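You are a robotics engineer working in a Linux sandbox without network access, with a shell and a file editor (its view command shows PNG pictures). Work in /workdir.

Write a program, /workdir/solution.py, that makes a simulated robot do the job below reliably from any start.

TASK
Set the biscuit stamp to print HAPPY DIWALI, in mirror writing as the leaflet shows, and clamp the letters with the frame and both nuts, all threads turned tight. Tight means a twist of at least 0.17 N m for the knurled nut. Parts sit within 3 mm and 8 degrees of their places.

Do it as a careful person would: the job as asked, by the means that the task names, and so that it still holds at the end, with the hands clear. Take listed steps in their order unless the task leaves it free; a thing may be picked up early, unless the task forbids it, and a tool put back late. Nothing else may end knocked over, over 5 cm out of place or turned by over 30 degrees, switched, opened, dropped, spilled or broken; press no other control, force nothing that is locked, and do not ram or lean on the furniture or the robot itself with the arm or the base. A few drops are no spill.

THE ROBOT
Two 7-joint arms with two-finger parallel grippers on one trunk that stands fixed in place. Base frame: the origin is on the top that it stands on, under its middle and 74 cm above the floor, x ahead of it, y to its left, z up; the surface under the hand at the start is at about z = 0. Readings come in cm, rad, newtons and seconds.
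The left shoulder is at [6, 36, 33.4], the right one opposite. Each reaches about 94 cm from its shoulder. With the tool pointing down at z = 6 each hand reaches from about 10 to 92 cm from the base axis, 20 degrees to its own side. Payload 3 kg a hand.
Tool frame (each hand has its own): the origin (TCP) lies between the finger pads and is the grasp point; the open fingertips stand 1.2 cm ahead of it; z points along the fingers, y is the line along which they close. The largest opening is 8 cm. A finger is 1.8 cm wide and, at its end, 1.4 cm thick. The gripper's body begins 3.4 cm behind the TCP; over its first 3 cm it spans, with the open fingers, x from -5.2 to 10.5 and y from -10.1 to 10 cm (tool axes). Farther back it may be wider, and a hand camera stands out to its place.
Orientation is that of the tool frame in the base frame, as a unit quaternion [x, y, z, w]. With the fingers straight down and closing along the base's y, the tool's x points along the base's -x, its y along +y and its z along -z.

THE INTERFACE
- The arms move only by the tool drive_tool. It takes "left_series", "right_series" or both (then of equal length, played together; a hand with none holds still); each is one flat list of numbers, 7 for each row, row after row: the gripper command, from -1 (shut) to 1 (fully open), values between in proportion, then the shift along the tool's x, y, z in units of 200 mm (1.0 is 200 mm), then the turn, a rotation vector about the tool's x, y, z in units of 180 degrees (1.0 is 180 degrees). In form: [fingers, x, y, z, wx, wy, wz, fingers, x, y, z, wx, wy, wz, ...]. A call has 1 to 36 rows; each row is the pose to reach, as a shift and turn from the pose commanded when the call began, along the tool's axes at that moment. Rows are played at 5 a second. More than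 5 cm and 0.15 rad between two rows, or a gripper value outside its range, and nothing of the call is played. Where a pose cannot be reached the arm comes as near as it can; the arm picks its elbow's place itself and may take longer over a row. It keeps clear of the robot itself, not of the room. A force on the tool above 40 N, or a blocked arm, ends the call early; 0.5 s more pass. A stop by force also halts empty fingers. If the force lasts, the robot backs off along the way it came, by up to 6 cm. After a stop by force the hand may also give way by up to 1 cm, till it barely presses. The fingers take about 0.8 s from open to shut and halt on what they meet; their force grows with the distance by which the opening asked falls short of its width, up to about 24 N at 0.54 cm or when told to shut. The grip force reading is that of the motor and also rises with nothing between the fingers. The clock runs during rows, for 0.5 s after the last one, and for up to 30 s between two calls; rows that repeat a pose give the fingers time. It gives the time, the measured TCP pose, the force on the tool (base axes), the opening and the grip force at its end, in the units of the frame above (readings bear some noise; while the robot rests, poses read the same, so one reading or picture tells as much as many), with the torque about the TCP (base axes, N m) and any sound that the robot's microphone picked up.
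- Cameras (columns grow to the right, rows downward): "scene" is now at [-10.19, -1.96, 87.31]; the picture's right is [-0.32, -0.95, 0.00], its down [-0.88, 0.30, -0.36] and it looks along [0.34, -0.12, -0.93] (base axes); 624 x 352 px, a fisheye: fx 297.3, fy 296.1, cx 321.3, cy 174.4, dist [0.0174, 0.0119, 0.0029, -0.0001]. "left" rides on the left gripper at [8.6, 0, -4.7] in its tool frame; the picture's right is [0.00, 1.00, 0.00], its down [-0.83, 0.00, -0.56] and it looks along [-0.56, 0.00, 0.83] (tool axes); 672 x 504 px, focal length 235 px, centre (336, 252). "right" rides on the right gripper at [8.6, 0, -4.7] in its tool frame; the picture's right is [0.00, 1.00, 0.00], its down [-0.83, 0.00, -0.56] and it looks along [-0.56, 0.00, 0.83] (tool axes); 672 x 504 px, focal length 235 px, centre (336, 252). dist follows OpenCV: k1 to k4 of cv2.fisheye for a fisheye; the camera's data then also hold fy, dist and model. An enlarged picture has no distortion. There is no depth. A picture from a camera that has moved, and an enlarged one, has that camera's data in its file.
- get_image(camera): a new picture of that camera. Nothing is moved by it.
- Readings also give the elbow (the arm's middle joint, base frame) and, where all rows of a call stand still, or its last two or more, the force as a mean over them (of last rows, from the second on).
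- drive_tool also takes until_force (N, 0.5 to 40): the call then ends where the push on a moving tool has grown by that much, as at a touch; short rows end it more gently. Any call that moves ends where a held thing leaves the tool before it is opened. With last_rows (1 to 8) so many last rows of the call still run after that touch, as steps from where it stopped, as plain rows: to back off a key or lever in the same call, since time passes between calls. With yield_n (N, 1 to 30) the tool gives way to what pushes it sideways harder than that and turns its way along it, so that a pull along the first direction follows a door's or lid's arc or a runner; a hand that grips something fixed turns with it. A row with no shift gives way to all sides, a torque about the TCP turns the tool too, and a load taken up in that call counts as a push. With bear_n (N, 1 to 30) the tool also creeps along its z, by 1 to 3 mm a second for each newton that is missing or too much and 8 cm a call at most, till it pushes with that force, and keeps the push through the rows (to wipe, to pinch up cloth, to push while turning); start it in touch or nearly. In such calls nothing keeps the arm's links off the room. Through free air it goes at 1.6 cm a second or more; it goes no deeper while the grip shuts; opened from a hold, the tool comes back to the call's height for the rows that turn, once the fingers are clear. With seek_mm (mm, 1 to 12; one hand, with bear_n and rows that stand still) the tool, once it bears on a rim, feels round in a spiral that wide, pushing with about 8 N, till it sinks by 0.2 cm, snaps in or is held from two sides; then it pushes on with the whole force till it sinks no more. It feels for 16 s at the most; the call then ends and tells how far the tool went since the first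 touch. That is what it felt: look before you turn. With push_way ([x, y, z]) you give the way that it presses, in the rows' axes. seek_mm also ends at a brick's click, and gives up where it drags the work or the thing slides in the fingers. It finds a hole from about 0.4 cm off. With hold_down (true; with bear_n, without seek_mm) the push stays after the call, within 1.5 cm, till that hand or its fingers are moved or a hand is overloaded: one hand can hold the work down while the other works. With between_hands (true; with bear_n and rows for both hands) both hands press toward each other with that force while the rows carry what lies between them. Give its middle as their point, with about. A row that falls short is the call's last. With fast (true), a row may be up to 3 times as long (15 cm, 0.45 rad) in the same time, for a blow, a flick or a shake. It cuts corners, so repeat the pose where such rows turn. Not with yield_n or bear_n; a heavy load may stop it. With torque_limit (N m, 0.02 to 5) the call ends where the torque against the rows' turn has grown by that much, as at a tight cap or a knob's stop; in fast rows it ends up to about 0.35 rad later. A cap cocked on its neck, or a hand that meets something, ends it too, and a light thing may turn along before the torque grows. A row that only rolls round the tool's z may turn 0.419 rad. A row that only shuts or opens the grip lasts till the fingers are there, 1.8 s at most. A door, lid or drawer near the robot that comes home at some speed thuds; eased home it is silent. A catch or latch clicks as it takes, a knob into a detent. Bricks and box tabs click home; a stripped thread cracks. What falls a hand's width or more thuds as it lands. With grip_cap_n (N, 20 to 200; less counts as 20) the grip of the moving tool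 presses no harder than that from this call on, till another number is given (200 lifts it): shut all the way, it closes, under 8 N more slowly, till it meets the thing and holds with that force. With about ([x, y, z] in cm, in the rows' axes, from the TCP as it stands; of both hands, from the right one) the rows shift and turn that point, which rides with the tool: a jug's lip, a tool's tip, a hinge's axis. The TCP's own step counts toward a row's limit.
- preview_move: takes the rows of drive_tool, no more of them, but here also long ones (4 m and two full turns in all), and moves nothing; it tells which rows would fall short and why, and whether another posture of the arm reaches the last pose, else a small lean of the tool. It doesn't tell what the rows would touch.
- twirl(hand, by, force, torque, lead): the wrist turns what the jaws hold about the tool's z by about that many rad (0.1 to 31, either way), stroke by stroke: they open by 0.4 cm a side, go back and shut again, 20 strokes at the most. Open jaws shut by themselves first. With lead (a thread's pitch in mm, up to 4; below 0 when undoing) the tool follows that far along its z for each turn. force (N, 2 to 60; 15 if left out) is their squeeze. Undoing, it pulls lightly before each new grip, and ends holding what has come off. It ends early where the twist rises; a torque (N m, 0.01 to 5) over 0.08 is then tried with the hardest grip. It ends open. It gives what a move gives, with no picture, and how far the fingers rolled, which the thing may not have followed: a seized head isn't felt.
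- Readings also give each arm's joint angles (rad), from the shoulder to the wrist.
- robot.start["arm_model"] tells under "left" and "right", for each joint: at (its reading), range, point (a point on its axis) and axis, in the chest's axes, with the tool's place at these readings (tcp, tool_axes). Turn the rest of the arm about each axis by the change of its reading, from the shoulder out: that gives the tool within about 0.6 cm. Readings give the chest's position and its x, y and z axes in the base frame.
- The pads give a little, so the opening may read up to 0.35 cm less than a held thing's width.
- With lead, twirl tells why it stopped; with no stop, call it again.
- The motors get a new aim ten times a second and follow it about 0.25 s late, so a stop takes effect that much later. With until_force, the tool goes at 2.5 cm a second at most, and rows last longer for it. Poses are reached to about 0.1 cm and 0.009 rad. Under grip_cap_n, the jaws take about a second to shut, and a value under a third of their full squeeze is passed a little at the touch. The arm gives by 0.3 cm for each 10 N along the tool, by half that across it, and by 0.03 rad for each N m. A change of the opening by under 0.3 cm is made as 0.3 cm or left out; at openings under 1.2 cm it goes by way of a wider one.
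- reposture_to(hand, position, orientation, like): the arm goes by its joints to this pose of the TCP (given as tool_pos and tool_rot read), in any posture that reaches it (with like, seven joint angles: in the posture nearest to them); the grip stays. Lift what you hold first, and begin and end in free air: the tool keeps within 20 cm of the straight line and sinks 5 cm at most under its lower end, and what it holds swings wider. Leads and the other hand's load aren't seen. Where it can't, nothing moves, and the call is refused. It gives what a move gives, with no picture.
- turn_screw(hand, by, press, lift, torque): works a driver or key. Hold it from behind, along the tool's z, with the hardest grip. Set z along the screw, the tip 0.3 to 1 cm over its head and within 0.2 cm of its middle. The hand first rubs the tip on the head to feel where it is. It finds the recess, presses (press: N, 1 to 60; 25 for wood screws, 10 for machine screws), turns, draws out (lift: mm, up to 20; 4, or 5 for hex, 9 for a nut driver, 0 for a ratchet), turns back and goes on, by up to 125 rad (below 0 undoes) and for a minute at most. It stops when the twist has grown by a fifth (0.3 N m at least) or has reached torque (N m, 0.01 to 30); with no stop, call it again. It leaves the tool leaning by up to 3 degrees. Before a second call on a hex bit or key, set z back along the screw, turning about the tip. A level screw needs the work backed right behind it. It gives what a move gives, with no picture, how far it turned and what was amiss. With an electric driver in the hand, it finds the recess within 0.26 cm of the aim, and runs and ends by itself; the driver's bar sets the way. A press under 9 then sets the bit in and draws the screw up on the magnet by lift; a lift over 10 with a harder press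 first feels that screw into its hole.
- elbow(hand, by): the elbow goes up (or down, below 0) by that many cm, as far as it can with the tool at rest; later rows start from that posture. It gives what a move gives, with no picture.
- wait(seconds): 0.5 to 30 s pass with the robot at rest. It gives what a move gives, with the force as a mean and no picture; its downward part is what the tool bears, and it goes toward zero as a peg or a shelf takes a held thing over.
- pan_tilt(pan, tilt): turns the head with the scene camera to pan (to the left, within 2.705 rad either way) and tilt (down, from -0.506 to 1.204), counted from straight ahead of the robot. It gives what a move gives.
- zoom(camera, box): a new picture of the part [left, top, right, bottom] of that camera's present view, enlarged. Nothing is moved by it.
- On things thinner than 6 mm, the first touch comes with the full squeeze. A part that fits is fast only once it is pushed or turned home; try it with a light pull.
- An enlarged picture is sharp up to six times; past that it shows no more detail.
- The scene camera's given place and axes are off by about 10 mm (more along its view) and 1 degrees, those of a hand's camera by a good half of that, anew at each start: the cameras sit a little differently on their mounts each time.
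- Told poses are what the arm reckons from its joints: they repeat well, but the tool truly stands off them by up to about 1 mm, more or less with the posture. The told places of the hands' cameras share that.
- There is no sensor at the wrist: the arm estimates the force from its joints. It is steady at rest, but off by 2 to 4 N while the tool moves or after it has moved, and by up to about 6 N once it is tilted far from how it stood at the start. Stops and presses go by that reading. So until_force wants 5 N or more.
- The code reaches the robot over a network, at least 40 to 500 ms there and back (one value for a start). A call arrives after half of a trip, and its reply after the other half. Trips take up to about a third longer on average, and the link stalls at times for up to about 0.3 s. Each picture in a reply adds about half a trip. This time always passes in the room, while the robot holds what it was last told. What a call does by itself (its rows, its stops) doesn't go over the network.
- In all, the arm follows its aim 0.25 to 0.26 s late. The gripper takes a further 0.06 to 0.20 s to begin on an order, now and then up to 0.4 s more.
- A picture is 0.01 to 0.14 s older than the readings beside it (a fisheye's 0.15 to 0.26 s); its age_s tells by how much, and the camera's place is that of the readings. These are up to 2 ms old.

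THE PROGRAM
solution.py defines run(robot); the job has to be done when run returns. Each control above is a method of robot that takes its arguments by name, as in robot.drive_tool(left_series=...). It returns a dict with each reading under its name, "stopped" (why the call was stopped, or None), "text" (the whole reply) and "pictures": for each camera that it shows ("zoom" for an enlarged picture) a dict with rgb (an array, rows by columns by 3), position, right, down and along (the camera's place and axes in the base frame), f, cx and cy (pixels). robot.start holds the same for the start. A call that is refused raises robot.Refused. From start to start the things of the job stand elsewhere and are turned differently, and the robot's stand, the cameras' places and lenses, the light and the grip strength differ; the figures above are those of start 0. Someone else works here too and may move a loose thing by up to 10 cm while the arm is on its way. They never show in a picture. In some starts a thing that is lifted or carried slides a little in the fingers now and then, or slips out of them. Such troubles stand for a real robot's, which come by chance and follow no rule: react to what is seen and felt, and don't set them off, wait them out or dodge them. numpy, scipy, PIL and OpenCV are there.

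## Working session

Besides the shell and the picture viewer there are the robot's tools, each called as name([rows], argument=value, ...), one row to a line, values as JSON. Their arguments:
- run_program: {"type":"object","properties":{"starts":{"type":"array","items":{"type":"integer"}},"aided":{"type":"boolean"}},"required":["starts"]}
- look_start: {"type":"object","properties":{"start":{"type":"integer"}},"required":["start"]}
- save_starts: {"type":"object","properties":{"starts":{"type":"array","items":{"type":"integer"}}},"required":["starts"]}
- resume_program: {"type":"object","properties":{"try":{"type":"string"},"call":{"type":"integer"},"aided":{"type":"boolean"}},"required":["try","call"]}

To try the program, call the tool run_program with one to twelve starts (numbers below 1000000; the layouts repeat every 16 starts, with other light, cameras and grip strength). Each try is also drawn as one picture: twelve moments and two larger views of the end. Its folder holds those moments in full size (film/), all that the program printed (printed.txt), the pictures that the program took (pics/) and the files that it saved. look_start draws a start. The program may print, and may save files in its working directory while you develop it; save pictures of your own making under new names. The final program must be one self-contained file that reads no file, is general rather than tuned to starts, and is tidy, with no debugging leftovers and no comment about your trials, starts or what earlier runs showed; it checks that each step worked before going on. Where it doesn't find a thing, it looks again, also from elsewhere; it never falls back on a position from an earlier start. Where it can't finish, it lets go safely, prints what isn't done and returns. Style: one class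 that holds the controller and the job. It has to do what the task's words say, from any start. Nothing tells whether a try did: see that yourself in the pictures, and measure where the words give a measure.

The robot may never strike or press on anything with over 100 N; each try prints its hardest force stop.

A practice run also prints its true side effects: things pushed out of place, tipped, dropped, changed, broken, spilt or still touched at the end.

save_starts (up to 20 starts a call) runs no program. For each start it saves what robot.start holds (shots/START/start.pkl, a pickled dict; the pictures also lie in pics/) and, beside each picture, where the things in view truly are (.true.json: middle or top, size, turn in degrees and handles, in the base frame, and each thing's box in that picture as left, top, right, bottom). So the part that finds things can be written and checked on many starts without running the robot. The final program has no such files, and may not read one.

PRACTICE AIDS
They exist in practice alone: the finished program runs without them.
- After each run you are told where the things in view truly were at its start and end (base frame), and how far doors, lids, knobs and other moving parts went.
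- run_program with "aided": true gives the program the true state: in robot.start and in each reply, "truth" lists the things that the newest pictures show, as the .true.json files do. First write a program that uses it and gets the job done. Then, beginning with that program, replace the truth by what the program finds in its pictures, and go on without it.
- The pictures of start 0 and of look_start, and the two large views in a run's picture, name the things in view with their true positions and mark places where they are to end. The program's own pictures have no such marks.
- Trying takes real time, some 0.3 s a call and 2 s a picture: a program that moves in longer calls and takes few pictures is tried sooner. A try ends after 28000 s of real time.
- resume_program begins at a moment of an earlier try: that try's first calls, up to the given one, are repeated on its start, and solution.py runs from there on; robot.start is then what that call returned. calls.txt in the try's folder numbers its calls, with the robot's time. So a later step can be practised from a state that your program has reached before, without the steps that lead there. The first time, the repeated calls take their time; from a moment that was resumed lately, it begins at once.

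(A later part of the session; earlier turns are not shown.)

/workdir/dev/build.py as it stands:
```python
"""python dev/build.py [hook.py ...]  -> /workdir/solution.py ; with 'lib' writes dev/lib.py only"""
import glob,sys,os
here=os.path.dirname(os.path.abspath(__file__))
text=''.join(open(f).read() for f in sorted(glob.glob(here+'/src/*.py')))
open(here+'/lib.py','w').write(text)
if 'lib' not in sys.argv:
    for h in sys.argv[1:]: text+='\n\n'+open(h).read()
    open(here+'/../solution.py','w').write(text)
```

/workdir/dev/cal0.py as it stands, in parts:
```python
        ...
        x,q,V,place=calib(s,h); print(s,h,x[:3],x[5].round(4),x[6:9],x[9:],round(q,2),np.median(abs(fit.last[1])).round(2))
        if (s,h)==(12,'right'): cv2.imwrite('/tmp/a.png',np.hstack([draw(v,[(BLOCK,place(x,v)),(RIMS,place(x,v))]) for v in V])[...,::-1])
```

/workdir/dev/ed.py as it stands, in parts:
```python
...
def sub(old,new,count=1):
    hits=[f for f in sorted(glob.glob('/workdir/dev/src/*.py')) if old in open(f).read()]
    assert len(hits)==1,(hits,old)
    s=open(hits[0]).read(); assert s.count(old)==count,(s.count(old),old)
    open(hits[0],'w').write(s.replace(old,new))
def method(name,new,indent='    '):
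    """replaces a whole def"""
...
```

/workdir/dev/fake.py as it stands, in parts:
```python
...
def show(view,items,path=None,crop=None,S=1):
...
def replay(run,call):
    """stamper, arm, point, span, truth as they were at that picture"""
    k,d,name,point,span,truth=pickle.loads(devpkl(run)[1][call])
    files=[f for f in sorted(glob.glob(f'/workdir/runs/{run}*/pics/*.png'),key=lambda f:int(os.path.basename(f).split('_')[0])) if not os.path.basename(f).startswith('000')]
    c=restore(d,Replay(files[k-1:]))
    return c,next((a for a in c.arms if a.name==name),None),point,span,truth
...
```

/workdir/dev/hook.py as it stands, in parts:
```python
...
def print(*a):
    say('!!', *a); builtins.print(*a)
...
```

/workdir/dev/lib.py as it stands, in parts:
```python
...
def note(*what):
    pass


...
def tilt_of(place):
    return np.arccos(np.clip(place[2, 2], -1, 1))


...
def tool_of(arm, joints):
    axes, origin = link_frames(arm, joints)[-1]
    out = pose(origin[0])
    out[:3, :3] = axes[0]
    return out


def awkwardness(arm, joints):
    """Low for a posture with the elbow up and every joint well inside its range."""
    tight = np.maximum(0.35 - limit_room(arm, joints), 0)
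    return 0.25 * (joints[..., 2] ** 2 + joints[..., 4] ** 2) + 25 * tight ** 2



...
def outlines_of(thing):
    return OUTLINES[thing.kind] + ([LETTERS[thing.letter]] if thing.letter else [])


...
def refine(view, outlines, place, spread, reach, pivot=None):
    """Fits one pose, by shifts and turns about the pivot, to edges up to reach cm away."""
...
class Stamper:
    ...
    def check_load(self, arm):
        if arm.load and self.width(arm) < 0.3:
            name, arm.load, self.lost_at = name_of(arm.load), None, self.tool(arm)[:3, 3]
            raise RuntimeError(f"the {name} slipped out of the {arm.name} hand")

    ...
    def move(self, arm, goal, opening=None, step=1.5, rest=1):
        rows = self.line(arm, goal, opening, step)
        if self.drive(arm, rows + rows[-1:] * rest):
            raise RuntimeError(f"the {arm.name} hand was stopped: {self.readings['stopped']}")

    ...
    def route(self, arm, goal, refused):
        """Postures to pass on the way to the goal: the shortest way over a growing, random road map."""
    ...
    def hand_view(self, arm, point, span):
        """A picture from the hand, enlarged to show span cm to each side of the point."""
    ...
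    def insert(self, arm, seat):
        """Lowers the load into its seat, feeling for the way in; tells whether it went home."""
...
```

```bash
cd /workdir; cat dev/src/d_vision.py; cat dev/hook.py dev/resume.py dev/fake.py dev/digest.py dev/ed.py
```

```text
# ---------------------------------------------------------------- seeing

# How far the pose of a thing that lies flat may be off its guess: shifts, then turns.
LYING = (0.4, 0.4, 0.02, 0.002, 0.002, 0.08)
SEARCH_SPOTS = list(product((15, 36, 57), (-42, 42, 0, -21, 21), (0,)))


def camera_of(picture):
    axes = Rotation.from_matrix(np.c_[picture["right"], picture["down"], picture["along"]])
    return Record(place=pose(picture["position"], axes.as_rotvec()), f=picture["f"],
                  centre=np.array([picture["cx"], picture["cy"]]) - 0.5,
                  size=picture["rgb"].shape[:2])


def camera_above(camera, middle, half, scale):
    """A camera at the same spot that looks straight down, with scale pixels to the cm."""
    place = pose(camera.place[:3, 3])
    place[:3, :3] = (0, -1, 0), (-1, 0, 0), (0, 0, -1)
    size = (2 * np.broadcast_to(half, 2) * scale).astype(int)
    seen = carry(inverse(place), middle)
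    return Record(place=place, f=scale * seen[2], centre=size[::-1] / 2 - scale * seen[:2],
                  size=tuple(size))


def lens_of(camera):
    return np.array([(camera.f, 0, camera.centre[0]), (0, camera.f, camera.centre[1]), (0, 0, 1)])


def warp(image, camera, onto):
    mapping = lens_of(camera) @ (inverse(camera.place) @ onto.place)[:3, :3]
    return cv2.warpPerspective(image, mapping @ np.linalg.inv(lens_of(onto)), onto.size[::-1],
                               flags=cv2.INTER_LINEAR | cv2.WARP_INVERSE_MAP,
                               borderMode=cv2.BORDER_REPLICATE)


def margins(size):
    """Each pixel's distance from the picture's border."""
    rows, columns = (np.minimum(np.arange(n), np.arange(n)[::-1]) for n in size)
    return np.minimum.outer(rows, columns).astype(np.float32)


def log_colours(rgb):
    return np.log(cv2.GaussianBlur(rgb.astype(np.float32), (0, 0), 0.8) + 6)


def tint_of(logs):
    """The tint of the green table top among these pixels, as red and blue over green."""
    tints = (logs[..., ::2] - logs[..., 1:2]).reshape(-1, 2)
    return np.median(tints[tints.sum(1) < np.percentile(tints.sum(1), 60)], 0)


def view_of(camera, logs, table_tint):
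    """A picture as channels that tell the materials from the table, whatever the light."""
    a, b = (logs[..., k] - logs[..., 1] - np.float32(tint) for k, tint in zip((0, 2), table_tint))
    return Record(**vars(camera), any=logs, red=a + b, teal=-a, yellow=-b, brass=-b - abs(a),
                  wood=np.minimum(a - b, 0.35), dark=-logs[..., 1], hidden=np.zeros(camera.size, np.uint8))


def pixels(camera, seen):
    """Where points given in the camera's own frame appear."""
    return seen[..., :2] / np.maximum(seen[..., 2:], 0.3) * camera.f + camera.centre


def project(camera, points):
    return pixels(camera, carry(inverse(camera.place), points))


def at_height(camera, pixel, z):
    ray = camera.place[:3, :3] @ np.r_[(pixel - camera.centre) / camera.f, 1]
    return camera.place[:3, 3] + ray * (z - camera.place[2, 3]) / min(ray[2], -1e-3)


def sample(image, spots, mode=cv2.INTER_LINEAR):
    return cv2.remap(image, spots.astype(np.float32), None, mode, borderMode=cv2.BORDER_REPLICATE)


def paint(camera, parts, seen):
    """The silhouette of parts whose pose in the camera's frame is seen."""
    mask = np.zeros(camera.size, np.uint8)
    for part in parts:
        corners = carry(seen, part.reshape(-1, 3))
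        if corners[:, 2].max() > 0.5:
            hull = cv2.convexHull(np.round(pixels(camera, corners) * 16).astype(np.int32))
            cv2.fillConvexPoly(mask, hull, 1, shift=4)
    return mask


def hide(view, parts, place, margin):
    mask = paint(view, parts, inverse(view.place) @ place)
    view.hidden |= cv2.dilate(mask, np.ones((2 * margin + 1,) * 2, np.uint8))


def shows(view, point):
    column, row = project(view, point).astype(int)
    return 0 <= row < view.size[0] and 0 <= column < view.size[1] and not view.hidden[row, column]


def edge_field(image):
    """Edges as vectors of the doubled angle, so that dark on light and light on dark agree."""
    image = cv2.GaussianBlur(image.astype(np.float32), (0, 0), 1.0)
    slope = (cv2.Sobel(image, cv2.CV_32F, 1, 0) + 1j * cv2.Sobel(image, cv2.CV_32F, 0, 1)) / 8
    square = np.atleast_3d(slope ** 2).mean(2)
    return np.dstack([square.real, square.imag]).astype(np.float32), abs(square)[..., None]


def match(view, image, parts, places, reach, scale, faint=0.02):
    """Slides each pose up to reach cm and ranks them by how much of the outline is seen."""
    corners = np.vstack([carry(place, np.vstack(parts).reshape(-1, 3)) for place in places])
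    z = np.median(corners[:, 2])
    spots = corners + (corners - view.place[:3, 3]) * (corners[:, 2:] - z) / (
        view.place[2, 3] - corners[:, 2:])
    middle, half = (spots.min(0) + spots.max(0)) / 2, np.ptp(spots, axis=0)[:2] / 2 + 4 / scale
    small, large = (camera_above(view, middle, half + extra, scale) for extra in (0, reach))
    shrink = view.f / np.linalg.norm(middle - view.place[:3, 3]) / scale
    field, strength = edge_field(
        warp(cv2.GaussianBlur(image.astype(np.float32), (0, 0), 0.4 * shrink), view, large))
    clear = warp(margins(view.size) * (view.hidden == 0), view, large)[..., None] > 2
    field = (field * clear / (strength + faint ** 2)).astype(np.float32)
    ranked = []
    for place in places:
        template, strength = edge_field(paint(small, parts, inverse(small.place) @ place))
        _, score, _, spot = cv2.minMaxLoc(cv2.matchTemplate(field, template, cv2.TM_CCORR))
        shift = (small.centre + spot - large.centre)[::-1] / -scale
        ranked.append((score / strength.sum(), level(*shift) @ place))
    return sorted(ranked, key=lambda entry: -entry[0])


def find_edges(view, outline, seen, reach):
    """For the model's points on its silhouette: the normal, the edge found along it, a weight."""
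    points = carry(seen, outline.points)
    spots = pixels(view, points)
    along = pixels(view, points + 0.01 * outline.along @ seen[:3, :3].T) - spots
    along /= np.maximum(np.linalg.norm(along, axis=1, keepdims=True), 1e-9)
    normals = along[:, ::-1] * (1, -1)
    sides = sample(paint(view, outline.parts, seen),
                   spots[:, None] + normals[:, None] * [[-1.8], [1.8]], cv2.INTER_NEAREST)
    normals *= np.where(sides[:, :1] > sides[:, 1:], 1, -1)
    keep = ((sides[:, 0] != sides[:, 1]) & (points[:, 2] > 1)
            & ((spots > 3) & (spots < np.array(view.size[::-1]) - 4)).all(1)
            & (sample(view.hidden, spots[None], cv2.INTER_NEAREST)[0] == 0))
    if outline.facing:
        toward = inverse(seen)[:3, 3] - outline.points
        keep &= (np.cross(outline.along, (0, 0, 1)) * toward).sum(1) > 0.3
    spots, along, normals = spots[keep], along[keep], normals[keep]
    if not keep.any():
        return outline.points[keep], normals, np.zeros(0), np.zeros(0)
    steps = np.arange(-reach - 1, reach + 2.0)
    profile = np.mean([sample(getattr(view, outline.colour),
                              (spots + k * along)[:, None] + normals[:, None] * steps[:, None])
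                       for k in (-1.5, 0, 1.5)], 0)
    slope = (profile[:, :-2] - profile[:, 2:]) / 2
    slope = np.sqrt((slope ** 2).mean(2)) if slope.ndim == 3 else np.maximum(slope, 0)
    best = np.clip((slope * np.exp(-0.5 * (steps[1:-1] / reach) ** 2)).argmax(1), 1, 2 * reach - 1)
    before, peak, after = (slope[np.arange(len(best)), best + k] for k in (-1, 0, 1))
    fine = np.clip(0.5 * (before - after) / np.minimum(before - 2 * peak + after, -1e-6), -1, 1)
    return (outline.points[keep], normals, (spots * normals).sum(1) + steps[best + 1] + fine,
            np.clip((peak - 0.008) / 0.025, 0, 1))


def fit(views, outlines, seen, spread, reaches, start=None):
    """Finds the unknowns of seen(unknowns, view), each zero give or take its spread, that lay
    the outlines on the pictures' edges. Also gives the share of the outlines that then fits."""
    spread = np.asarray(spread, float)
    unknowns = np.zeros(len(spread)) if start is None else start
    for reach in reaches:
        found = [(view, find_edges(view, outline, seen(unknowns, view), reach))
                 for view in views for outline in outlines]
        weights = np.concatenate([edges[3] for _, edges in found])
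        if len(weights) < 8:
            return unknowns, 0.0

        def misses(values):
            return np.concatenate([(pixels(view, carry(seen(values, view), points)) * normals).sum(1)
                                   - edges for view, (points, normals, edges, _) in found])

        miss = misses(unknowns)
        slopes = np.stack([misses(unknowns + nudge) - miss
                           for nudge in np.diag(spread / 100)], 1) * 100
        step, noise = np.zeros(len(spread)), max(0.5, reach / 6)
        for slack in (3, 2, 1, 1, 1):
            trust = weights / (1 + ((miss + slopes @ step) / (slack * noise)) ** 2) / (2 * noise) ** 2
            step = np.linalg.solve(slopes.T @ (slopes * trust[:, None]) + np.eye(len(spread)),
                                   -slopes.T @ (trust * miss) - unknowns / spread)
        unknowns, miss = unknowns + step * spread, miss + slopes @ step
    return unknowns, float(np.mean(weights * (abs(miss) < 1.5)))


def refine(view, outlines, place, spread, reach, pivot=None):
    """Fits one pose, by shifts and turns about the pivot, to edges up to reach cm away."""
    pivot = pose(place[:3, 3]) if pivot is None else pivot

    def moved(values):
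        return pivot @ pose(values[:3], values[3:]) @ inverse(pivot) @ place

    widest = reach * view.f / np.linalg.norm(place[:3, 3] - view.place[:3, 3])
    reaches = np.geomspace(max(widest, 4), 3, 5).round().astype(int)
    values, quality = fit([view], outlines, lambda values, _: inverse(view.place) @ moved(values),
                          spread, reaches)
    return moved(values), quality


def facing(view, outline, place):
    """The pose or its half turn, whichever the outline fits better."""
    return max((place, place @ level(0, 0, 0, np.pi)),
               key=lambda turn: refine(view, [outline], turn, LYING, 0.2)[1])


def blobs(mask, joining):
    """Pixels (column, row) of each patch of the mask, bridging gaps of that many pixels."""
    joined = cv2.dilate(mask.astype(np.uint8), np.ones((joining, joining), np.uint8))
    count, labels = cv2.connectedComponents(joined)
    return [np.c_[columns, rows][labels[rows, columns] == k] for k in range(1, count)]


def letter_templates():
    camera = Record(f=64e3, centre=np.array([79.5, 79.5]), size=(160, 160))
    names = list(product(LETTERS, np.arange(0, 360, 5) * DEG))
    return names, np.array([cv2.resize(
        paint(camera, LETTERS[letter].parts, level(0, 0, 1e3, yaw)).astype(np.float32), (40, 40),
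        interpolation=cv2.INTER_AREA) for letter, yaw in names])


TEMPLATE_NAMES, TEMPLATES = letter_templates()
TEMPLATE_PIXEL = 1 / 16


def read_letter(view, top):
    """The likeliest letters of an upright tile with its top near that point, each with its pose."""
    ticks = np.arange(-24.5, 25) * TEMPLATE_PIXEL
    grid = top + np.stack(np.meshgrid(ticks, ticks, [0]), -1)[:, :, 0]
    patch = np.clip(sample(view.red, project(view, grid)) * 2.5 - 1.1, 0, 1)
    sight = top - view.place[:3, 3]
    flank = 0.26 * sight[:2] / sight[2] / TEMPLATE_PIXEL
    templates = np.max([np.roll(TEMPLATES, np.round(flank * share).astype(int), (2, 1))
                        for share in (0, 0.5, 1)], 0).reshape(-1, 1600)
    windows = np.lib.stride_tricks.sliding_window_view(patch, (40, 40)).reshape(-1, 1600)
    shared = templates @ windows.T
    likeness = shared / ((templates ** 2).sum(1)[:, None] + (windows ** 2).sum(1) - shared)
    readings = {}
    for best in np.argsort(-likeness.max(1)):
        if likeness[best].max() > max(0.55, likeness.max() - 0.1):
            letter, yaw = TEMPLATE_NAMES[best]
            shift = (np.array(divmod(likeness[best].argmax(), 11))[::-1] - 5) * TEMPLATE_PIXEL
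            readings.setdefault(letter, (level(*top[:2] + shift, top[2] - TILE_TOP, yaw),
                                         likeness[best].max() - likeness.max()))
    return readings


def resting_poses(view, kind, pixel, floor):
    """The ways in which a part can lie on that floor with its coloured portion at the pixel."""
    anchor = (0, 0, 2.25 if kind == "tile" else 0.5)
    places = []
    for turn, yaws in RESTS[kind]:
        rest = raised(pose(turn=turn), floor - lowest(kind, pose(turn=turn)))
        for yaw in range(0, yaws, 10):
            place = level(0, 0, 0, yaw * DEG) @ rest
            point = carry(place, anchor)
            places.append(pose(at_height(view, pixel, point[2]) - point) @ place)
    return places


def settle(view, kind, letter, places, reach):
    """The thing that fits best from these guesses. From close by, it may also be found leaning."""
    thing = Record(kind=kind, letter=letter, quality=-1,
                   close=np.linalg.norm(places[0][:3, 3] - view.place[:3, 3]) < 20)
    for place in places:
        place, quality = refine(view, outlines_of(thing), place, LYING, reach)
        quality -= 0.1 * (tilt_of(place) > 1)
        if quality > thing.quality:
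            thing.place, thing.quality = place, quality
    if kind == "frame" or thing.close and thing.quality < 0.62:
        spread = (0.4, 0.4, 0.4 if thing.close else 0.02, 0.15, 0.15, 0.1)
        place, quality = refine(view, outlines_of(thing), thing.place, spread, 2 * reach)
        sunk = lowest(kind, place) < min(lowest(kind, thing.place), POCKET_FLOOR) - 0.2
        if quality > thing.quality + 0.15 and not sunk or kind == "frame":
            thing.place, thing.quality = place, quality
    return thing
# ---- dev hook
import pickle, time, traceback, base64
np.set_printoptions(precision=2, suppress=True, linewidth=200)
RESUME = None
STATES = {}
class Spy:
    def __init__(s, robot):
        s.r = robot; s.start = robot.start; s.Refused = robot.Refused; s.n = 0; s.truth = []; s.t = 0; s.pics = 0
    def __getattr__(s, name):
        f = getattr(s.r, name)
        def g(**k):
            s.n += 1
            try:
                out = f(**k)
            except s.Refused as e:
                say('REFUSED', name, str(e)[:300]); raise
            if out.get('truth'): s.truth = out['truth']
            if 'time_s' in out: s.t = out['time_s']
            if out.get('pictures'): s.pics += 1
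            if name == 'reposture_to' and out.get('stopped'): say('STOP', out['text'][:300])
            if name == 'drive_tool' and ('short' in out['text'] or (out.get('stopped') and 'until_force' not in k and 'torque_limit' not in k)): say('TEXT', ' '.join(l for l in out['text'].split('\n') if not l.startswith(('left_', 'right_', 'chest', 'head', 'time_s', 'truth')))[:400])
            return out
        return g
SPY = None
import builtins
LOG = open('log.txt', 'w')
def say(*a):
    builtins.print(f'[{SPY.n} {SPY.t:.0f}s]', *a, file=LOG, flush=True)
def print(*a):
    say('!!', *a); builtins.print(*a)
def truth_of(thing, place=None):
    place = thing.place if place is None else place
    key = {'tile': 'tile', 'nut': 'nut', 'frame': 'teal'}[thing.kind]
    mid = middle_of(Record(kind=thing.kind, place=place))
    c = [t for t in SPY.truth if key in t['name']]
    if not c: return ''
    t = min(c, key=lambda t: np.linalg.norm(np.subtract(t['centre'], mid)))
    if np.linalg.norm(np.subtract(t['centre'], mid)) > 2.5: return ' NOTRUTH'
    dy = (np.degrees(yaw_of(place)) - t['yaw'] + 90) % 180 - 90
    nm = t['name'].split()[1].upper() if thing.kind == 'tile' else ''
    return f" err{mid - t['centre']}" + (f'{dy:.0f}' if thing.kind != 'nut' else '') + (f' IS {nm}' if nm != (thing.letter or '') else '')
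def brief(t):
    return f"{t.letter or t.kind}{middle_of(t)}{np.degrees(yaw_of(t.place)):.0f}" + (f' tilt{np.degrees(tilt_of(t.place)):.0f}' if tilt_of(t.place) > .06 else '') + f" q{getattr(t, 'quality', 0):.2f}"
def block_truth(b):
    t = [t for t in SPY.truth if 'block' in t['name']]
    return f"err{b[:2, 3] - t[0]['centre'][:2]}{np.degrees(yaw_of(b)) - t[0]['yaw']:.1f}" if t else ''
def note(what, *a):
    if what == 'calibrate': say(what, a[0], a[1][:3], a[1][3:6] * 100, a[1][6:9], a[1][9:] * 100, round(a[2], 2))
    elif what == 'survey':
        c = a[0]; say(what, np.array(c.dbg), c.block[:2, 3], block_truth(c.block), '; '.join(brief(t) for t in c.things))
    elif what == 'look':
        c, arm, p, span = a
        say(what, arm.name, '; '.join(brief(t) + truth_of(t) for t in c.things if np.linalg.norm((middle_of(t) - p)[:2]) < span))
    elif what == 'block':
        c, b, q = a; say(what, (b - c.block)[:3, 3], f'{np.degrees(yaw_of(b) - yaw_of(c.block)):.2f} q{q:.2f}', block_truth(b))
    elif what == 'load':
        c, arm, held, first, q = a
        say(what, (held - arm.load.held)[:3, 3], np.degrees(turn_between(arm.load.held, held)), f'q{first:.2f} {q:.2f}', truth_of(arm.load, c.tool(arm) @ held))
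    elif what == 'plan':
        p = a[1]
        say(what, p and f"{p.arm.name} {brief(p.grip.thing)} cost{p.cost:.1f} pitch{np.degrees(np.arcsin(p.grip.tool[2, 0])):.0f} yaw{np.degrees(yaw_of(p.grip.tool)):.0f} open{p.grip.opening:.1f} {'direct' if p.direct else 'STAGE'} {'at hand' if p.grip.at_hand else ''}")
    elif what == 'touch':
        c, arm, goal = a; say('TOUCH', (c.tool(arm) - goal)[:3, 3], c.read(arm, 'force'))
    elif what == 'grip':
        c, arm, g = a; say(what, c.width(arm), round(g.width, 2), (c.tool(arm) - g.tool)[:3, 3], c.read(arm, 'force'))
    elif what == 'insert':
        c, arm, off, h, goal = a; say(what, off, f'h{h:.2f}', (c.tool(arm) - goal)[:3, 3], c.read(arm, 'force'), bool(c.readings['stopped']))
    elif what == 'stroke':
        c, arm, count, start = a; say(what, count, c.width(arm), f'{np.degrees(turn_between(start, c.tool(arm))[2]):.0f}', (c.tool(arm) - start)[:3, 3], c.read(c.other(arm), 'force'), c.read(arm, 'torque')[2], (c.readings['stopped'] or '')[:110])
    elif what == 'step':
        c = a[0]; say('=====', a[1], f'cpu{time.process_time():.0f} pics{SPY.pics}')
        STATES[SPY.n] = pickle.dumps((SPY.n, dump_state(c)))
    else: say(what, *[np.round(x, 2) if isinstance(x, (float, np.floating)) else x for x in a])
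def dump_state(c):
    d = {k: v for k, v in vars(c).items() if k != 'robot'}
    d['readings'] = {k: v for k, v in c.readings.items() if k not in ('pictures', 'truth', 'arm_model')}
    seats = TILE_SEATS + [FRAME_SEAT] + NUT_SEATS
    for k in ('seated', 'tight'): d[k] = [[s is x for s in seats].index(True) for x in d[k]]
    return d
VIEWS = {}
_hand_view, _scene_view = Stamper.hand_view, Stamper.scene_view
def hand_view(c, arm, point, span):
    view = _hand_view(c, arm, point, span)
    VIEWS[SPY.n] = pickle.dumps((SPY.pics, dump_state(c), arm.name, point, span, SPY.truth))
    return view
def scene_view(c):
    view = _scene_view(c)
    VIEWS[SPY.n] = pickle.dumps((SPY.pics - 8, dump_state(c), 'scene', None, None, SPY.truth))
    return view
Stamper.hand_view, Stamper.scene_view = hand_view, scene_view
def run(robot):
    global SPY
    SPY = Spy(robot)
    try:
        if RESUME:
            SPY.n, d = pickle.loads(base64.b64decode(RESUME))
            c = Stamper.__new__(Stamper); vars(c).update(d); c.robot = SPY; c.readings = robot.start
            seats = TILE_SEATS + [FRAME_SEAT] + NUT_SEATS
            c.seated = [seats[k] for k in c.seated]; c.tight = [seats[k] for k in c.tight]
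            c.readings = SPY.wait(seconds=0.5)
            Stamper.rise = lambda s: None
        else:
            c = Stamper(SPY)
        globals().get('job', Stamper.work)(c)
    except Exception:
        print(traceback.format_exc())
    pickle.dump((STATES, VIEWS), open('dev.pkl', 'wb'))
    say('END', f'cpu{time.process_time():.0f} pics{SPY.pics}')
"""python dev/resume.py RUN CALL [hooks] : builds a solution that goes on from a saved state"""
import sys,os,base64,glob
run,call=sys.argv[1],int(sys.argv[2])
import pickle
f=glob.glob(f'/workdir/runs/{run}*/dev.pkl')[0]
open('/tmp/res.py','w').write('RESUME=%r\n'%base64.b64encode(pickle.load(open(f,'rb'))[0][call]))
os.system('python /workdir/dev/build.py /workdir/dev/hook.py /tmp/res.py '+' '.join(sys.argv[3:])); print(f)
import sys,pickle,os,time; sys.path.insert(0,'/workdir/dev')
os.system('python /workdir/dev/build.py lib')
from lib import *
np.set_printoptions(precision=2,suppress=True,linewidth=170)
def load(n): return pickle.load(open(n+'.pkl','rb'))
class Fake:
    class Refused(Exception): pass
    def __init__(s,n):
        s.n=n; s.start=pickle.load(open(f'/workdir/shots/{n}/start.pkl','rb')); s.k=0
    def get_image(s,camera): s.k=0; return {'pictures':{'scene':load(f'/workdir/data/{s.n}/s')['pic']}}
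    def zoom(s,camera,box):
        k=s.k; s.k+=1; return {'pictures':{'zoom':load(f'/workdir/data/{s.n}/s{k//4}{k%4}')['pic']}}
def stamper(n):
    c=Stamper(Fake(n)); d=load(f'/workdir/data/{n}/s00'); c.readings=d['read']
    for a in c.arms:
        a.parked=True; j=solve_arm(a,level(42,a.shoulder[1],50)@fingers_down(np.pi)); a.rest=j[awkwardness(a,j).argmin()]
    return c
def truths(n):
    import glob; T={}
    for f in sorted(glob.glob(f'/workdir/data/{n}/*.pkl')):
        for t in load(f[:-4])['truth']: T[t['name'],tuple(np.round(t['centre'],0)) if 'tile' in t['name'] or 'nut' in t['name'] else 0]=t
    return list(T.values())
def show(view,items,path=None,crop=None,S=1):
    im=np.clip(np.exp(view.any)-6,0,255).astype(np.uint8); im[view.hidden>0]=im[view.hidden>0]//2+np.uint8([0,0,70])
    im=cv2.resize(im,None,fx=S,fy=S,interpolation=cv2.INTER_CUBIC)
    for o,T in items:
        seen=inverse(view.place)@T; p,n,d,w=find_edges(view,o,seen,3); uv=pixels(view,carry(seen,p))
        ok=(w>.5)&(abs((uv*n).sum(1)-d)<1.5)
        for u,k in zip(uv,ok): cv2.circle(im,tuple(np.round(((u+.5)*S-.5)*8).astype(int).tolist()),6,(0,255,0) if k else (255,0,255),-1,cv2.LINE_AA,3)
    if path: cv2.imwrite(path,im[...,::-1])
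    return im
def state(n):
    c=stamper(n); vars(c).update(pickle.load(open(f'/tmp/state{n}.pkl','rb'))); return c
import glob,json
from PIL import Image
class Replay:
    class Refused(Exception): pass
    def __init__(s,files): s.files=list(files)
    def pic(s):
        f=s.files.pop(0); d=json.load(open(f[:-4]+'.json')); d['rgb']=np.array(Image.open(f).convert('RGB')); s.last=f; return d
    def zoom(s,**k): return {'pictures':{'zoom':s.pic()}}
    def get_image(s,**k): return {'pictures':{'scene':s.pic()}}
def restore(d,robot=None):
    c=Stamper.__new__(Stamper); vars(c).update(d); c.robot=robot
    seats=TILE_SEATS+[FRAME_SEAT]+NUT_SEATS
    c.seated=[seats[k] for k in c.seated]; c.tight=[seats[k] for k in c.tight]; return c
def devpkl(run): return pickle.load(open(glob.glob(f'/workdir/runs/{run}*/dev.pkl')[0],'rb'))
def replay(run,call):
    """stamper, arm, point, span, truth as they were at that picture"""
    k,d,name,point,span,truth=pickle.loads(devpkl(run)[1][call])
    files=[f for f in sorted(glob.glob(f'/workdir/runs/{run}*/pics/*.png'),key=lambda f:int(os.path.basename(f).split('_')[0])) if not os.path.basename(f).startswith('000')]
    c=restore(d,Replay(files[k-1:]))
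    return c,next((a for a in c.arms if a.name==name),None),point,span,truth
def at_step(run,call): return restore(pickle.loads(devpkl(run)[0][call])[1])
"""python dev/digest.py RUNPREFIX : the unusual lines of each log"""
import sys,glob,re
cap=int(sys.argv[1])
for d in sorted(sum([glob.glob(f'/workdir/runs/{p}*') for p in sys.argv[2:]],[])):
    try: L=open(d+'/log.txt').read().split('\n')
    except OSError: continue
    print('##',d.split('/')[-1],L[-2][:40]); step=''; shown=''; out=[]; last=''
    for l in L:
        if '=====' in l: step=re.sub(r' cpu.*','',l.replace('===== ','')); continue
        odd=any(k in l for k in ('!!','TOUCH','REFUSED','TEXT','STOP','plan None','Error','File "','drag')) or ('STAGE at' in l) or (' insert ' in l and '(0, 0)' not in l)
        m=re.search(r' seen .* ([\d.]+)$',l)
        if m and float(m[1])<0.55: odd=True
        if 'set and clamped' in l: odd=False
        key=l.split('] ',1)[-1][:25]
        if odd and (key!=last or 'insert' in key):
            if step!=shown: out.append(' > '+step); shown=step
            out.append('    '+l[:125]); last=key
    print('\n'.join(out[:cap]))
import glob
def sub(old,new,count=1):
    hits=[f for f in sorted(glob.glob('/workdir/dev/src/*.py')) if old in open(f).read()]
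    assert len(hits)==1,(hits,old)
    s=open(hits[0]).read(); assert s.count(old)==count,(s.count(old),old)
    open(hits[0],'w').write(s.replace(old,new))
def method(name,new,indent='    '):
    """replaces a whole def"""
    import re
    hits=[f for f in sorted(glob.glob('/workdir/dev/src/*.py')) if f'\n{indent}def {name}(' in open(f).read()]
    assert len(hits)==1,(hits,name)
    s=open(hits[0]).read(); a=s.index(f'\n{indent}def {name}(')+1
    m=re.search(r'\n+(?=(%s)?[^\s)])'%indent if indent else r'\n+(?=[^\s)])',s[a+5:])
    b=a+5+m.start() if m else len(s.rstrip('\n'))
    open(hits[0],'w').write(s[:a]+new.strip('\n')+s[b:])
```

```bash
cd /workdir; cat > /tmp/e1.py <<'EOF'
import sys; sys.path.insert(0,'/workdir/dev')
from ed import *
method('swing','''
    def follow(self, arm, one, two, insist):
        """Goes along a straight line of the joints and tells whether that worked. The robot won't
        swing as near to its own body as it will drive, so a refused stretch is halved, then driven."""
        tool = tool_of(arm, two)
        try:
            self.readings = self.robot.reposture_to(
                hand=arm.name, position=tool[:3, 3].tolist(), like=two.tolist(),
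                orientation=Rotation.from_matrix(tool[:3, :3]).as_quat().tolist())
        except self.robot.Refused:
            if not insist:
                return False
            if abs(two - one).max() > 0.2:
                half = (one + two) / 2
                return self.follow(arm, one, half, True) and self.follow(arm, half, two, True)
            self.move(arm, tool, rest=0)
            note("driven", self.joints(arm) - two)
            return abs(self.joints(arm) - two).max() < 0.4
        arm.aim, arm.parked = self.tool(arm) if self.readings["stopped"] else tool, False
        self.check_load(arm)
        if self.readings["stopped"]:
            raise RuntimeError(f"the {arm.name} arm was stopped: {self.readings['stopped']}")
        return True

    def swing(self, arm, goal):
        refused = set()
        for _ in range(6):
            for joints in self.route(arm, goal, refused):
                start = self.joints(arm)
                if not self.follow(arm, start, joints, insist=bool(refused)):
                    refused.add((tuple(start.round(1)), tuple(joints)))
                    break
            else:
                return
        raise RuntimeError(f"the {arm.name} arm can't get there")
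''')
sub('''    return 0.25 * (joints[..., 2] ** 2 + joints[..., 4] ** 2) + 25 * tight ** 2''',
'''    bent_back = np.maximum(0.1 - joints[..., 5], 0)
    return 0.25 * (joints[..., 2] ** 2 + joints[..., 4] ** 2) + 25 * tight ** 2 + 5 * bent_back''')
EOF
python /tmp/e1.py; grep -n "=====\|!!\|insert\| load \|plan " runs/025_start6*/log.txt | sed -n '/\[312 /,$p' | cut -c1-170 | head -70
```

```text
166:[312 443s] ===== placing the nut cpu16 pics78
167:[312 443s] plan left nut[27.23  4.69  0.52]1 q0.70 cost0.6 pitch-0 yaw1 open3.5 direct 
169:[315 450s] plan left nut[27.06  4.86  0.52]-1 q0.86 cost-0.6 pitch0 yaw-1 open3.5 direct at hand
171:[323 463s] load [ 0.3   0.04 -0.1 ] [-0.2  -1.7  -0.17] q0.60 0.92  err[0.04 0.18 0.08]
175:[329 470s] insert (0, 0) h0.30 [ 0.03 -0.01  0.3 ] [-0.7  0.2 -0.7] True
178:[334 476s] insert (0.09, 0) h0.32 [-0.06  0.05  0.32] [-0.5  0.  -0.7] True
180:[338 481s] insert (-0.09, 0) h0.09 [-0.02  0.05  0.09] [-1.1  1.  -1. ] True
183:[343 486s] ===== placing the nut cpu17 pics82
184:[343 486s] plan None
187:[347 498s] plan None
192:[358 518s] plan left nut[ 46.75 -10.51   0.92]-2 q0.78 cost3.3 pitch30 yaw58 open3.5 direct 
195:[363 529s] plan left nut[ 46.63 -10.44   0.92]2 q0.60 cost2.1 pitch40 yaw62 open3.5 direct at hand
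197:[371 543s] load [ 0.21 -0.02 -0.06] [ 0.49  0.44 -0.24] q0.52 0.60  err[-0.02  0.13  0.21]
201:[377 550s] insert (0, 0) h0.20 [0.08 0.03 0.2 ] [-1.   0.1  0.1] True
204:[382 556s] insert (0.09, 0) h0.54 [-0.02 -0.08  0.54] [-1.3 -0.5 -0.6] True
207:[387 562s] insert (-0.09, 0) h0.21 [0.05 0.02 0.21] [-1.  -0.2 -0.6] True
208:[390 564s] load [ 0.12 -0.02 -0.15] [ 0.4   1.28 -0.37] q0.62 0.70  err[0.05 0.15 0.38]
212:[396 571s] insert (0, 0.08) h0.39 [-0.02  0.01  0.39] [ 0.5 -1.2 -0.1] True
215:[401 576s] insert (0, -0.08) h0.69 [-0.06 -0.06  0.69] [-0.1  0.9 -0.8] True
218:[407 583s] insert (0.18, 0) h0.39 [-0.05 -0.08  0.39] [-0.4 -0.6  0.2] True
221:[412 588s] insert (-0.18, 0) h0.41 [ 0.02 -0.01  0.41] [-0.9 -0.2 -1. ] True
222:[415 591s] load [0.15 0.02 0.02] [0.04 3.93 1.88] q0.64 0.76  err[-0.01  0.16  0.42]
224:[416 591s] !! While placing the nut: the nut didn't go into its place.
225:[416 591s] ===== sorting things out cpu31 pics91
227:[427 595s] !! While sorting things out: no room to put the nut down.
228:[427 595s] ===== placing the nut cpu33 pics100
233:[446 620s] plan None
234:[446 620s] !! While placing the nut: the nut is out of reach.
235:[446 620s] ===== sorting things out cpu37 pics112
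237:[456 626s] !! While sorting things out: no room to put the nut down.
238:[456 626s] ===== placing the nut cpu39 pics121
239:[456 626s] plan None
240:[456 626s] !! While placing the nut: the nut is out of reach.
241:[456 626s] ===== sorting things out cpu41 pics121
243:[465 626s] !! While sorting things out: no room to put the nut down.
244:[465 626s] ===== placing the nut cpu43 pics130
245:[465 626s] plan None
246:[465 626s] !! While placing the nut: the nut is out of reach.
247:[465 626s] ===== sorting things out cpu45 pics130
249:[474 626s] !! While sorting things out: no room to put the nut down.
250:[474 626s] ===== placing the nut cpu47 pics139
251:[474 626s] plan None
252:[474 626s] !! While placing the nut: the nut is out of reach.
253:[474 626s] ===== sorting things out cpu49 pics139
255:[483 626s] !! While sorting things out: no room to put the nut down.
256:[483 626s] ===== placing the nut cpu51 pics148
257:[483 626s] plan None
258:[483 626s] !! While placing the nut: the nut is out of reach.
259:[483 626s] ===== taking the hands away cpu53 pics148
260:[483 626s] ===== taking the hands away cpu53 pics148
261:[483 626s] !! While taking the hands away: no room to put the nut down.
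262:[483 626s] ===== taking the hands away cpu53 pics148
263:[483 626s] !! While taking the hands away: no room to put the nut down.
264:[483 626s] ===== taking the hands away cpu54 pics148
265:[483 626s] !! While taking the hands away: no room to put the nut down.
266:[483 626s] !! Not done: placing the nut, tightening a nut, tightening a nut.
```

```bash
cd /workdir; ls runs | tail -12; grep -h " insert " runs/025_start12*/log.txt | tail -6; sed -n '/\[312 /,/\[343 /p' runs/025_start6*/log.txt | cut -c1-170
```

```text
021_start8
022_start8
023_start8
024_start8
025_start0
025_start11
025_start12
025_start13
025_start14
025_start2
025_start6
025_start9
[242 317s] insert (0, 0) h0.02 [0.   0.01 0.02] [ 0.7 -0.4  3.1] True
[282 387s] insert (0, 0) h-0.01 [-0.01  0.04 -0.01] [0.3 1.6 1.3] True
[318 442s] insert (0, 0) h-0.00 [ 0.02 -0.04 -0.  ] [0.1 0.2 0.6] True
[343 481s] insert (0, 0) h-0.01 [ 0.05  0.03 -0.01] [ 0.6 -0.9  1.2] True
[363 506s] insert (0, 0) h0.09 [ 0.   -0.02  0.09] [ 0.5 -0.9 -0.2] True
[384 534s] insert (0, 0) h0.10 [-0.05 -0.05  0.1 ] [0.3 0.7 2.1] True
[312 443s] block [-0.02  0.02 -0.03] -0.04 q1.00 err[0.11 0.13]0.1
[312 443s] seen frame [0.03 0.01 0.02] 0.63
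[312 443s] ===== placing the nut cpu16 pics78
[312 443s] plan left nut[27.23  4.69  0.52]1 q0.70 cost0.6 pitch-0 yaw1 open3.5 direct 
[315 450s] look left nut[27.06  4.86  0.52]-1 q0.86 err[-0.04  0.16  0.02]
[315 450s] plan left nut[27.06  4.86  0.52]-1 q0.86 cost-0.6 pitch0 yaw-1 open3.5 direct at hand
[319 456s] grip 2.37 2.5 [ 0.04 -0.05  0.02] [-0.5  0.2  0.9]
[323 463s] load [ 0.3   0.04 -0.1 ] [-0.2  -1.7  -0.17] q0.60 0.92  err[0.04 0.18 0.08]
[324 463s] block [-0.1  -0.04  0.02] 0.16 q1.00 err[0.01 0.09]0.2
[328 468s] stop 0.63 [-0.9  0.1  0.3] stopped in row 5 (left hand): the force on the tool changed 
[329 470s] stop 0.61 [-0.7  0.2 -0.7] stopped in row 3 (left hand): the force on the tool changed 
[329 470s] insert (0, 0) h0.30 [ 0.03 -0.01  0.3 ] [-0.7  0.2 -0.7] True
[333 474s] stop 0.63 [-0.7  0.1 -0.6] stopped in row 4 (left hand): the force on the tool changed 
[334 476s] stop 0.61 [-0.5  0.  -0.7] stopped in row 5 (left hand): the force on the tool changed 
[334 476s] insert (0.09, 0) h0.32 [-0.06  0.05  0.32] [-0.5  0.  -0.7] True
[338 481s] stop 0.37 [-1.1  1.  -1. ] stopped in row 6 (left hand): the force on the tool changed 
[338 481s] insert (-0.09, 0) h0.09 [-0.02  0.05  0.09] [-1.1  1.  -1. ] True
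[343 486s] block [-0.    0.02 -0.  ] -0.12 q1.00 err[0.01 0.11]0.1
```

```bash
cd /workdir; cat > /tmp/n1.py <<'EOF'
import sys; sys.path.insert(0,'/workdir/dev')
from fake import *
ims=[]
for call in (323,371,390,415):
    c,arm,point,span,truth=replay('025_start6',call)
    view=c.hand_view(arm,point,span)
    load,tool=arm.load,c.tool(arm)
    best,q=refine(view,outlines_of(load),tool@load.held,(0.08,0.05,0.04,0.01,0.03,0.02),0.25,tool)
    t=min([t for t in truth if 'nut' in t['name']],key=lambda t:np.linalg.norm(np.subtract(t['centre'],best[:3,3])))
    print(call,best[:3,3],np.degrees(tilt_of(best)),q,{k:v for k,v in t.items() if k not in('boxes','box')})
    im=show(view,[(o,best) for o in outlines_of(load)]); ims.append(im)
cv2.imwrite('/tmp/a.png',np.vstack([np.hstack(ims[:2]),np.hstack(ims[2:])])[...,::-1])
EOF
python /tmp/n1.py
```

```text
323 [36.96 -1.67  4.84] 0.5400944458788111 0.6000000238418579 {'name': 'knurled nut', 'centre': [36.9, -1.7, 5.4], 'size': [2.5, 2.5, 1.0], 'yaw': 85.0, 'tilt': 0, 'foot_top_z': [4.8, 5.9]}
371 [36.77 12.71  4.96] 1.0097502419770457 0.52173912525177 {'name': 'knurled nut', 'centre': [36.8, 12.6, 5.4], 'size': [2.5, 2.5, 1.0], 'yaw': -130.0, 'tilt': 0, 'foot_top_z': [4.9, 6.0]}
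390 [36.75 12.61  4.86] 0.5822264276799958 0.6170212626457214 {'name': 'knurled nut', 'centre': [36.7, 12.5, 5.2], 'size': [2.5, 2.5, 1.0], 'yaw': -129.0, 'tilt': 1, 'foot_top_z': [4.7, 5.8]}
415 [36.88 12.82  4.84] 3.3292760874544327 0.6363636255264282 {'name': 'knurled nut', 'centre': [36.9, 12.7, 5.0], 'size': [2.5, 2.5, 1.0], 'yaw': -118.0, 'tilt': 1, 'foot_top_z': [4.4, 5.5]}
```

View /tmp/a.png

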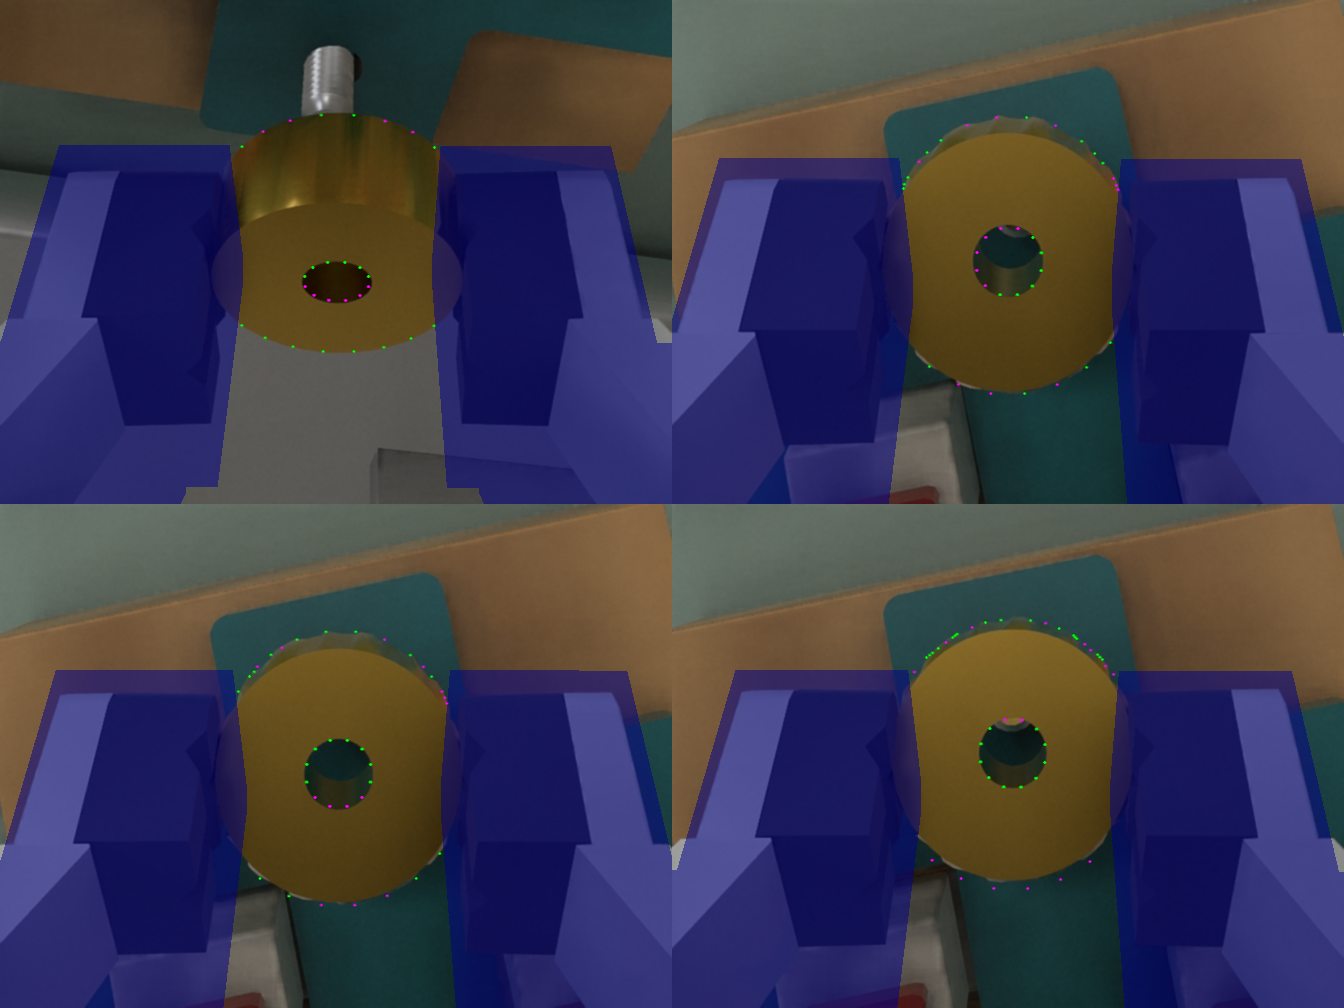

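```bash
cd /workdir; grep -l "placing the nut" runs/0*/log.txt | while read f; do awk -v f=$f '/=====/{n=($0~/placing the nut/)} n&&/ load /{print f, $0} n&&/ insert /{print "     ", $0}' $f; done | cut -c1-150 | sed 's/runs\///; s/\/log.txt//' | grep -v "^ .*(0.1[0-9]*, \|(-0.1" | head -70
```

```text
025_start12 [358 500s] load [ 0.31 -0.06 -0.09] [ 0.46 -1.12  0.42] q0.61 0.70  err[-0.06  0.13  0.06]
      [363 506s] insert (0, 0) h0.09 [ 0.   -0.02  0.09] [ 0.5 -0.9 -0.2] True
025_start12 [379 529s] load [ 0.16 -0.09  0.04] [ 0.28  0.02 -0.01] q0.88 0.88  err[0.01 0.22 0.08]
      [384 534s] insert (0, 0) h0.10 [-0.05 -0.05  0.1 ] [0.3 0.7 2.1] True
025_start6 [323 463s] load [ 0.3   0.04 -0.1 ] [-0.2  -1.7  -0.17] q0.60 0.92  err[0.04 0.18 0.08]
      [329 470s] insert (0, 0) h0.30 [ 0.03 -0.01  0.3 ] [-0.7  0.2 -0.7] True
      [334 476s] insert (0.09, 0) h0.32 [-0.06  0.05  0.32] [-0.5  0.  -0.7] True
      [338 481s] insert (-0.09, 0) h0.09 [-0.02  0.05  0.09] [-1.1  1.  -1. ] True
025_start6 [371 543s] load [ 0.21 -0.02 -0.06] [ 0.49  0.44 -0.24] q0.52 0.60  err[-0.02  0.13  0.21]
      [377 550s] insert (0, 0) h0.20 [0.08 0.03 0.2 ] [-1.   0.1  0.1] True
      [382 556s] insert (0.09, 0) h0.54 [-0.02 -0.08  0.54] [-1.3 -0.5 -0.6] True
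      [387 562s] insert (-0.09, 0) h0.21 [0.05 0.02 0.21] [-1.  -0.2 -0.6] True
025_start6 [390 564s] load [ 0.12 -0.02 -0.15] [ 0.4   1.28 -0.37] q0.62 0.70  err[0.05 0.15 0.38]
      [396 571s] insert (0, 0.08) h0.39 [-0.02  0.01  0.39] [ 0.5 -1.2 -0.1] True
      [401 576s] insert (0, -0.08) h0.69 [-0.06 -0.06  0.69] [-0.1  0.9 -0.8] True
025_start6 [415 591s] load [0.15 0.02 0.02] [0.04 3.93 1.88] q0.64 0.76  err[-0.01  0.16  0.42]
```

```bash
cd /workdir; cat > /tmp/n2.py <<'EOF'
import sys; sys.path.insert(0,'/workdir/dev')
from fake import *
out=[]
for d in sorted(glob.glob('/workdir/runs/0*/dev.pkl')):
    run=d.split('/')[-2]
    try: V=pickle.load(open(d,'rb'))[1]
    except Exception as e: print(run,'x'); continue
    for call,blob in V.items():
        k,st,name,point,span,truth=pickle.loads(blob)
        arm=next((a for a in st['arms'] if a.name==name),None)
        if arm and arm.load and arm.load.kind=='nut' and span==2.5: out.append((run+'/',call)); print(run,call,arm.load.held[:3,3])
pickle.dump(out,open('/tmp/nutloads.pkl','wb'))
EOF
python /tmp/n2.py; sed -i "s#glob.glob(f'/workdir/runs/{run}\*/dev.pkl')#glob.glob(f'/workdir/runs/{run}/dev.pkl')#; s#/workdir/runs/{run}\*/pics#/workdir/runs/{run}/pics#" dev/fake.py dev/resume.py; grep -n "runs/" dev/fake.py dev/resume.py | cut -c1-150
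```

```text
019_start8 383 [ 0.07 -0.    1.43]
019_start8 405 [0.   0.   1.82]
019_start8 424 [ 0.09 -0.02  1.82]
025_start12 358 [0.04 0.   1.45]
025_start12 379 [-0.01 -0.    1.44]
025_start6 323 [-0.04  0.    1.42]
025_start6 371 [-0.71 -0.    1.63]
025_start6 390 [-0.5  -0.02  1.57]
025_start6 415 [-0.39 -0.04  1.42]
dev/fake.py:47:def devpkl(run): return pickle.load(open(glob.glob(f'/workdir/runs/{run}/dev.pkl')[0],'rb'))
dev/fake.py:51:    files=[f for f in sorted(glob.glob(f'/workdir/runs/{run}/pics/*.png'),key=lambda f:int(os.path.basename(f).split('_')[0])) if not o
dev/resume.py:5:f=glob.glob(f'/workdir/runs/{run}/dev.pkl')[0]
```

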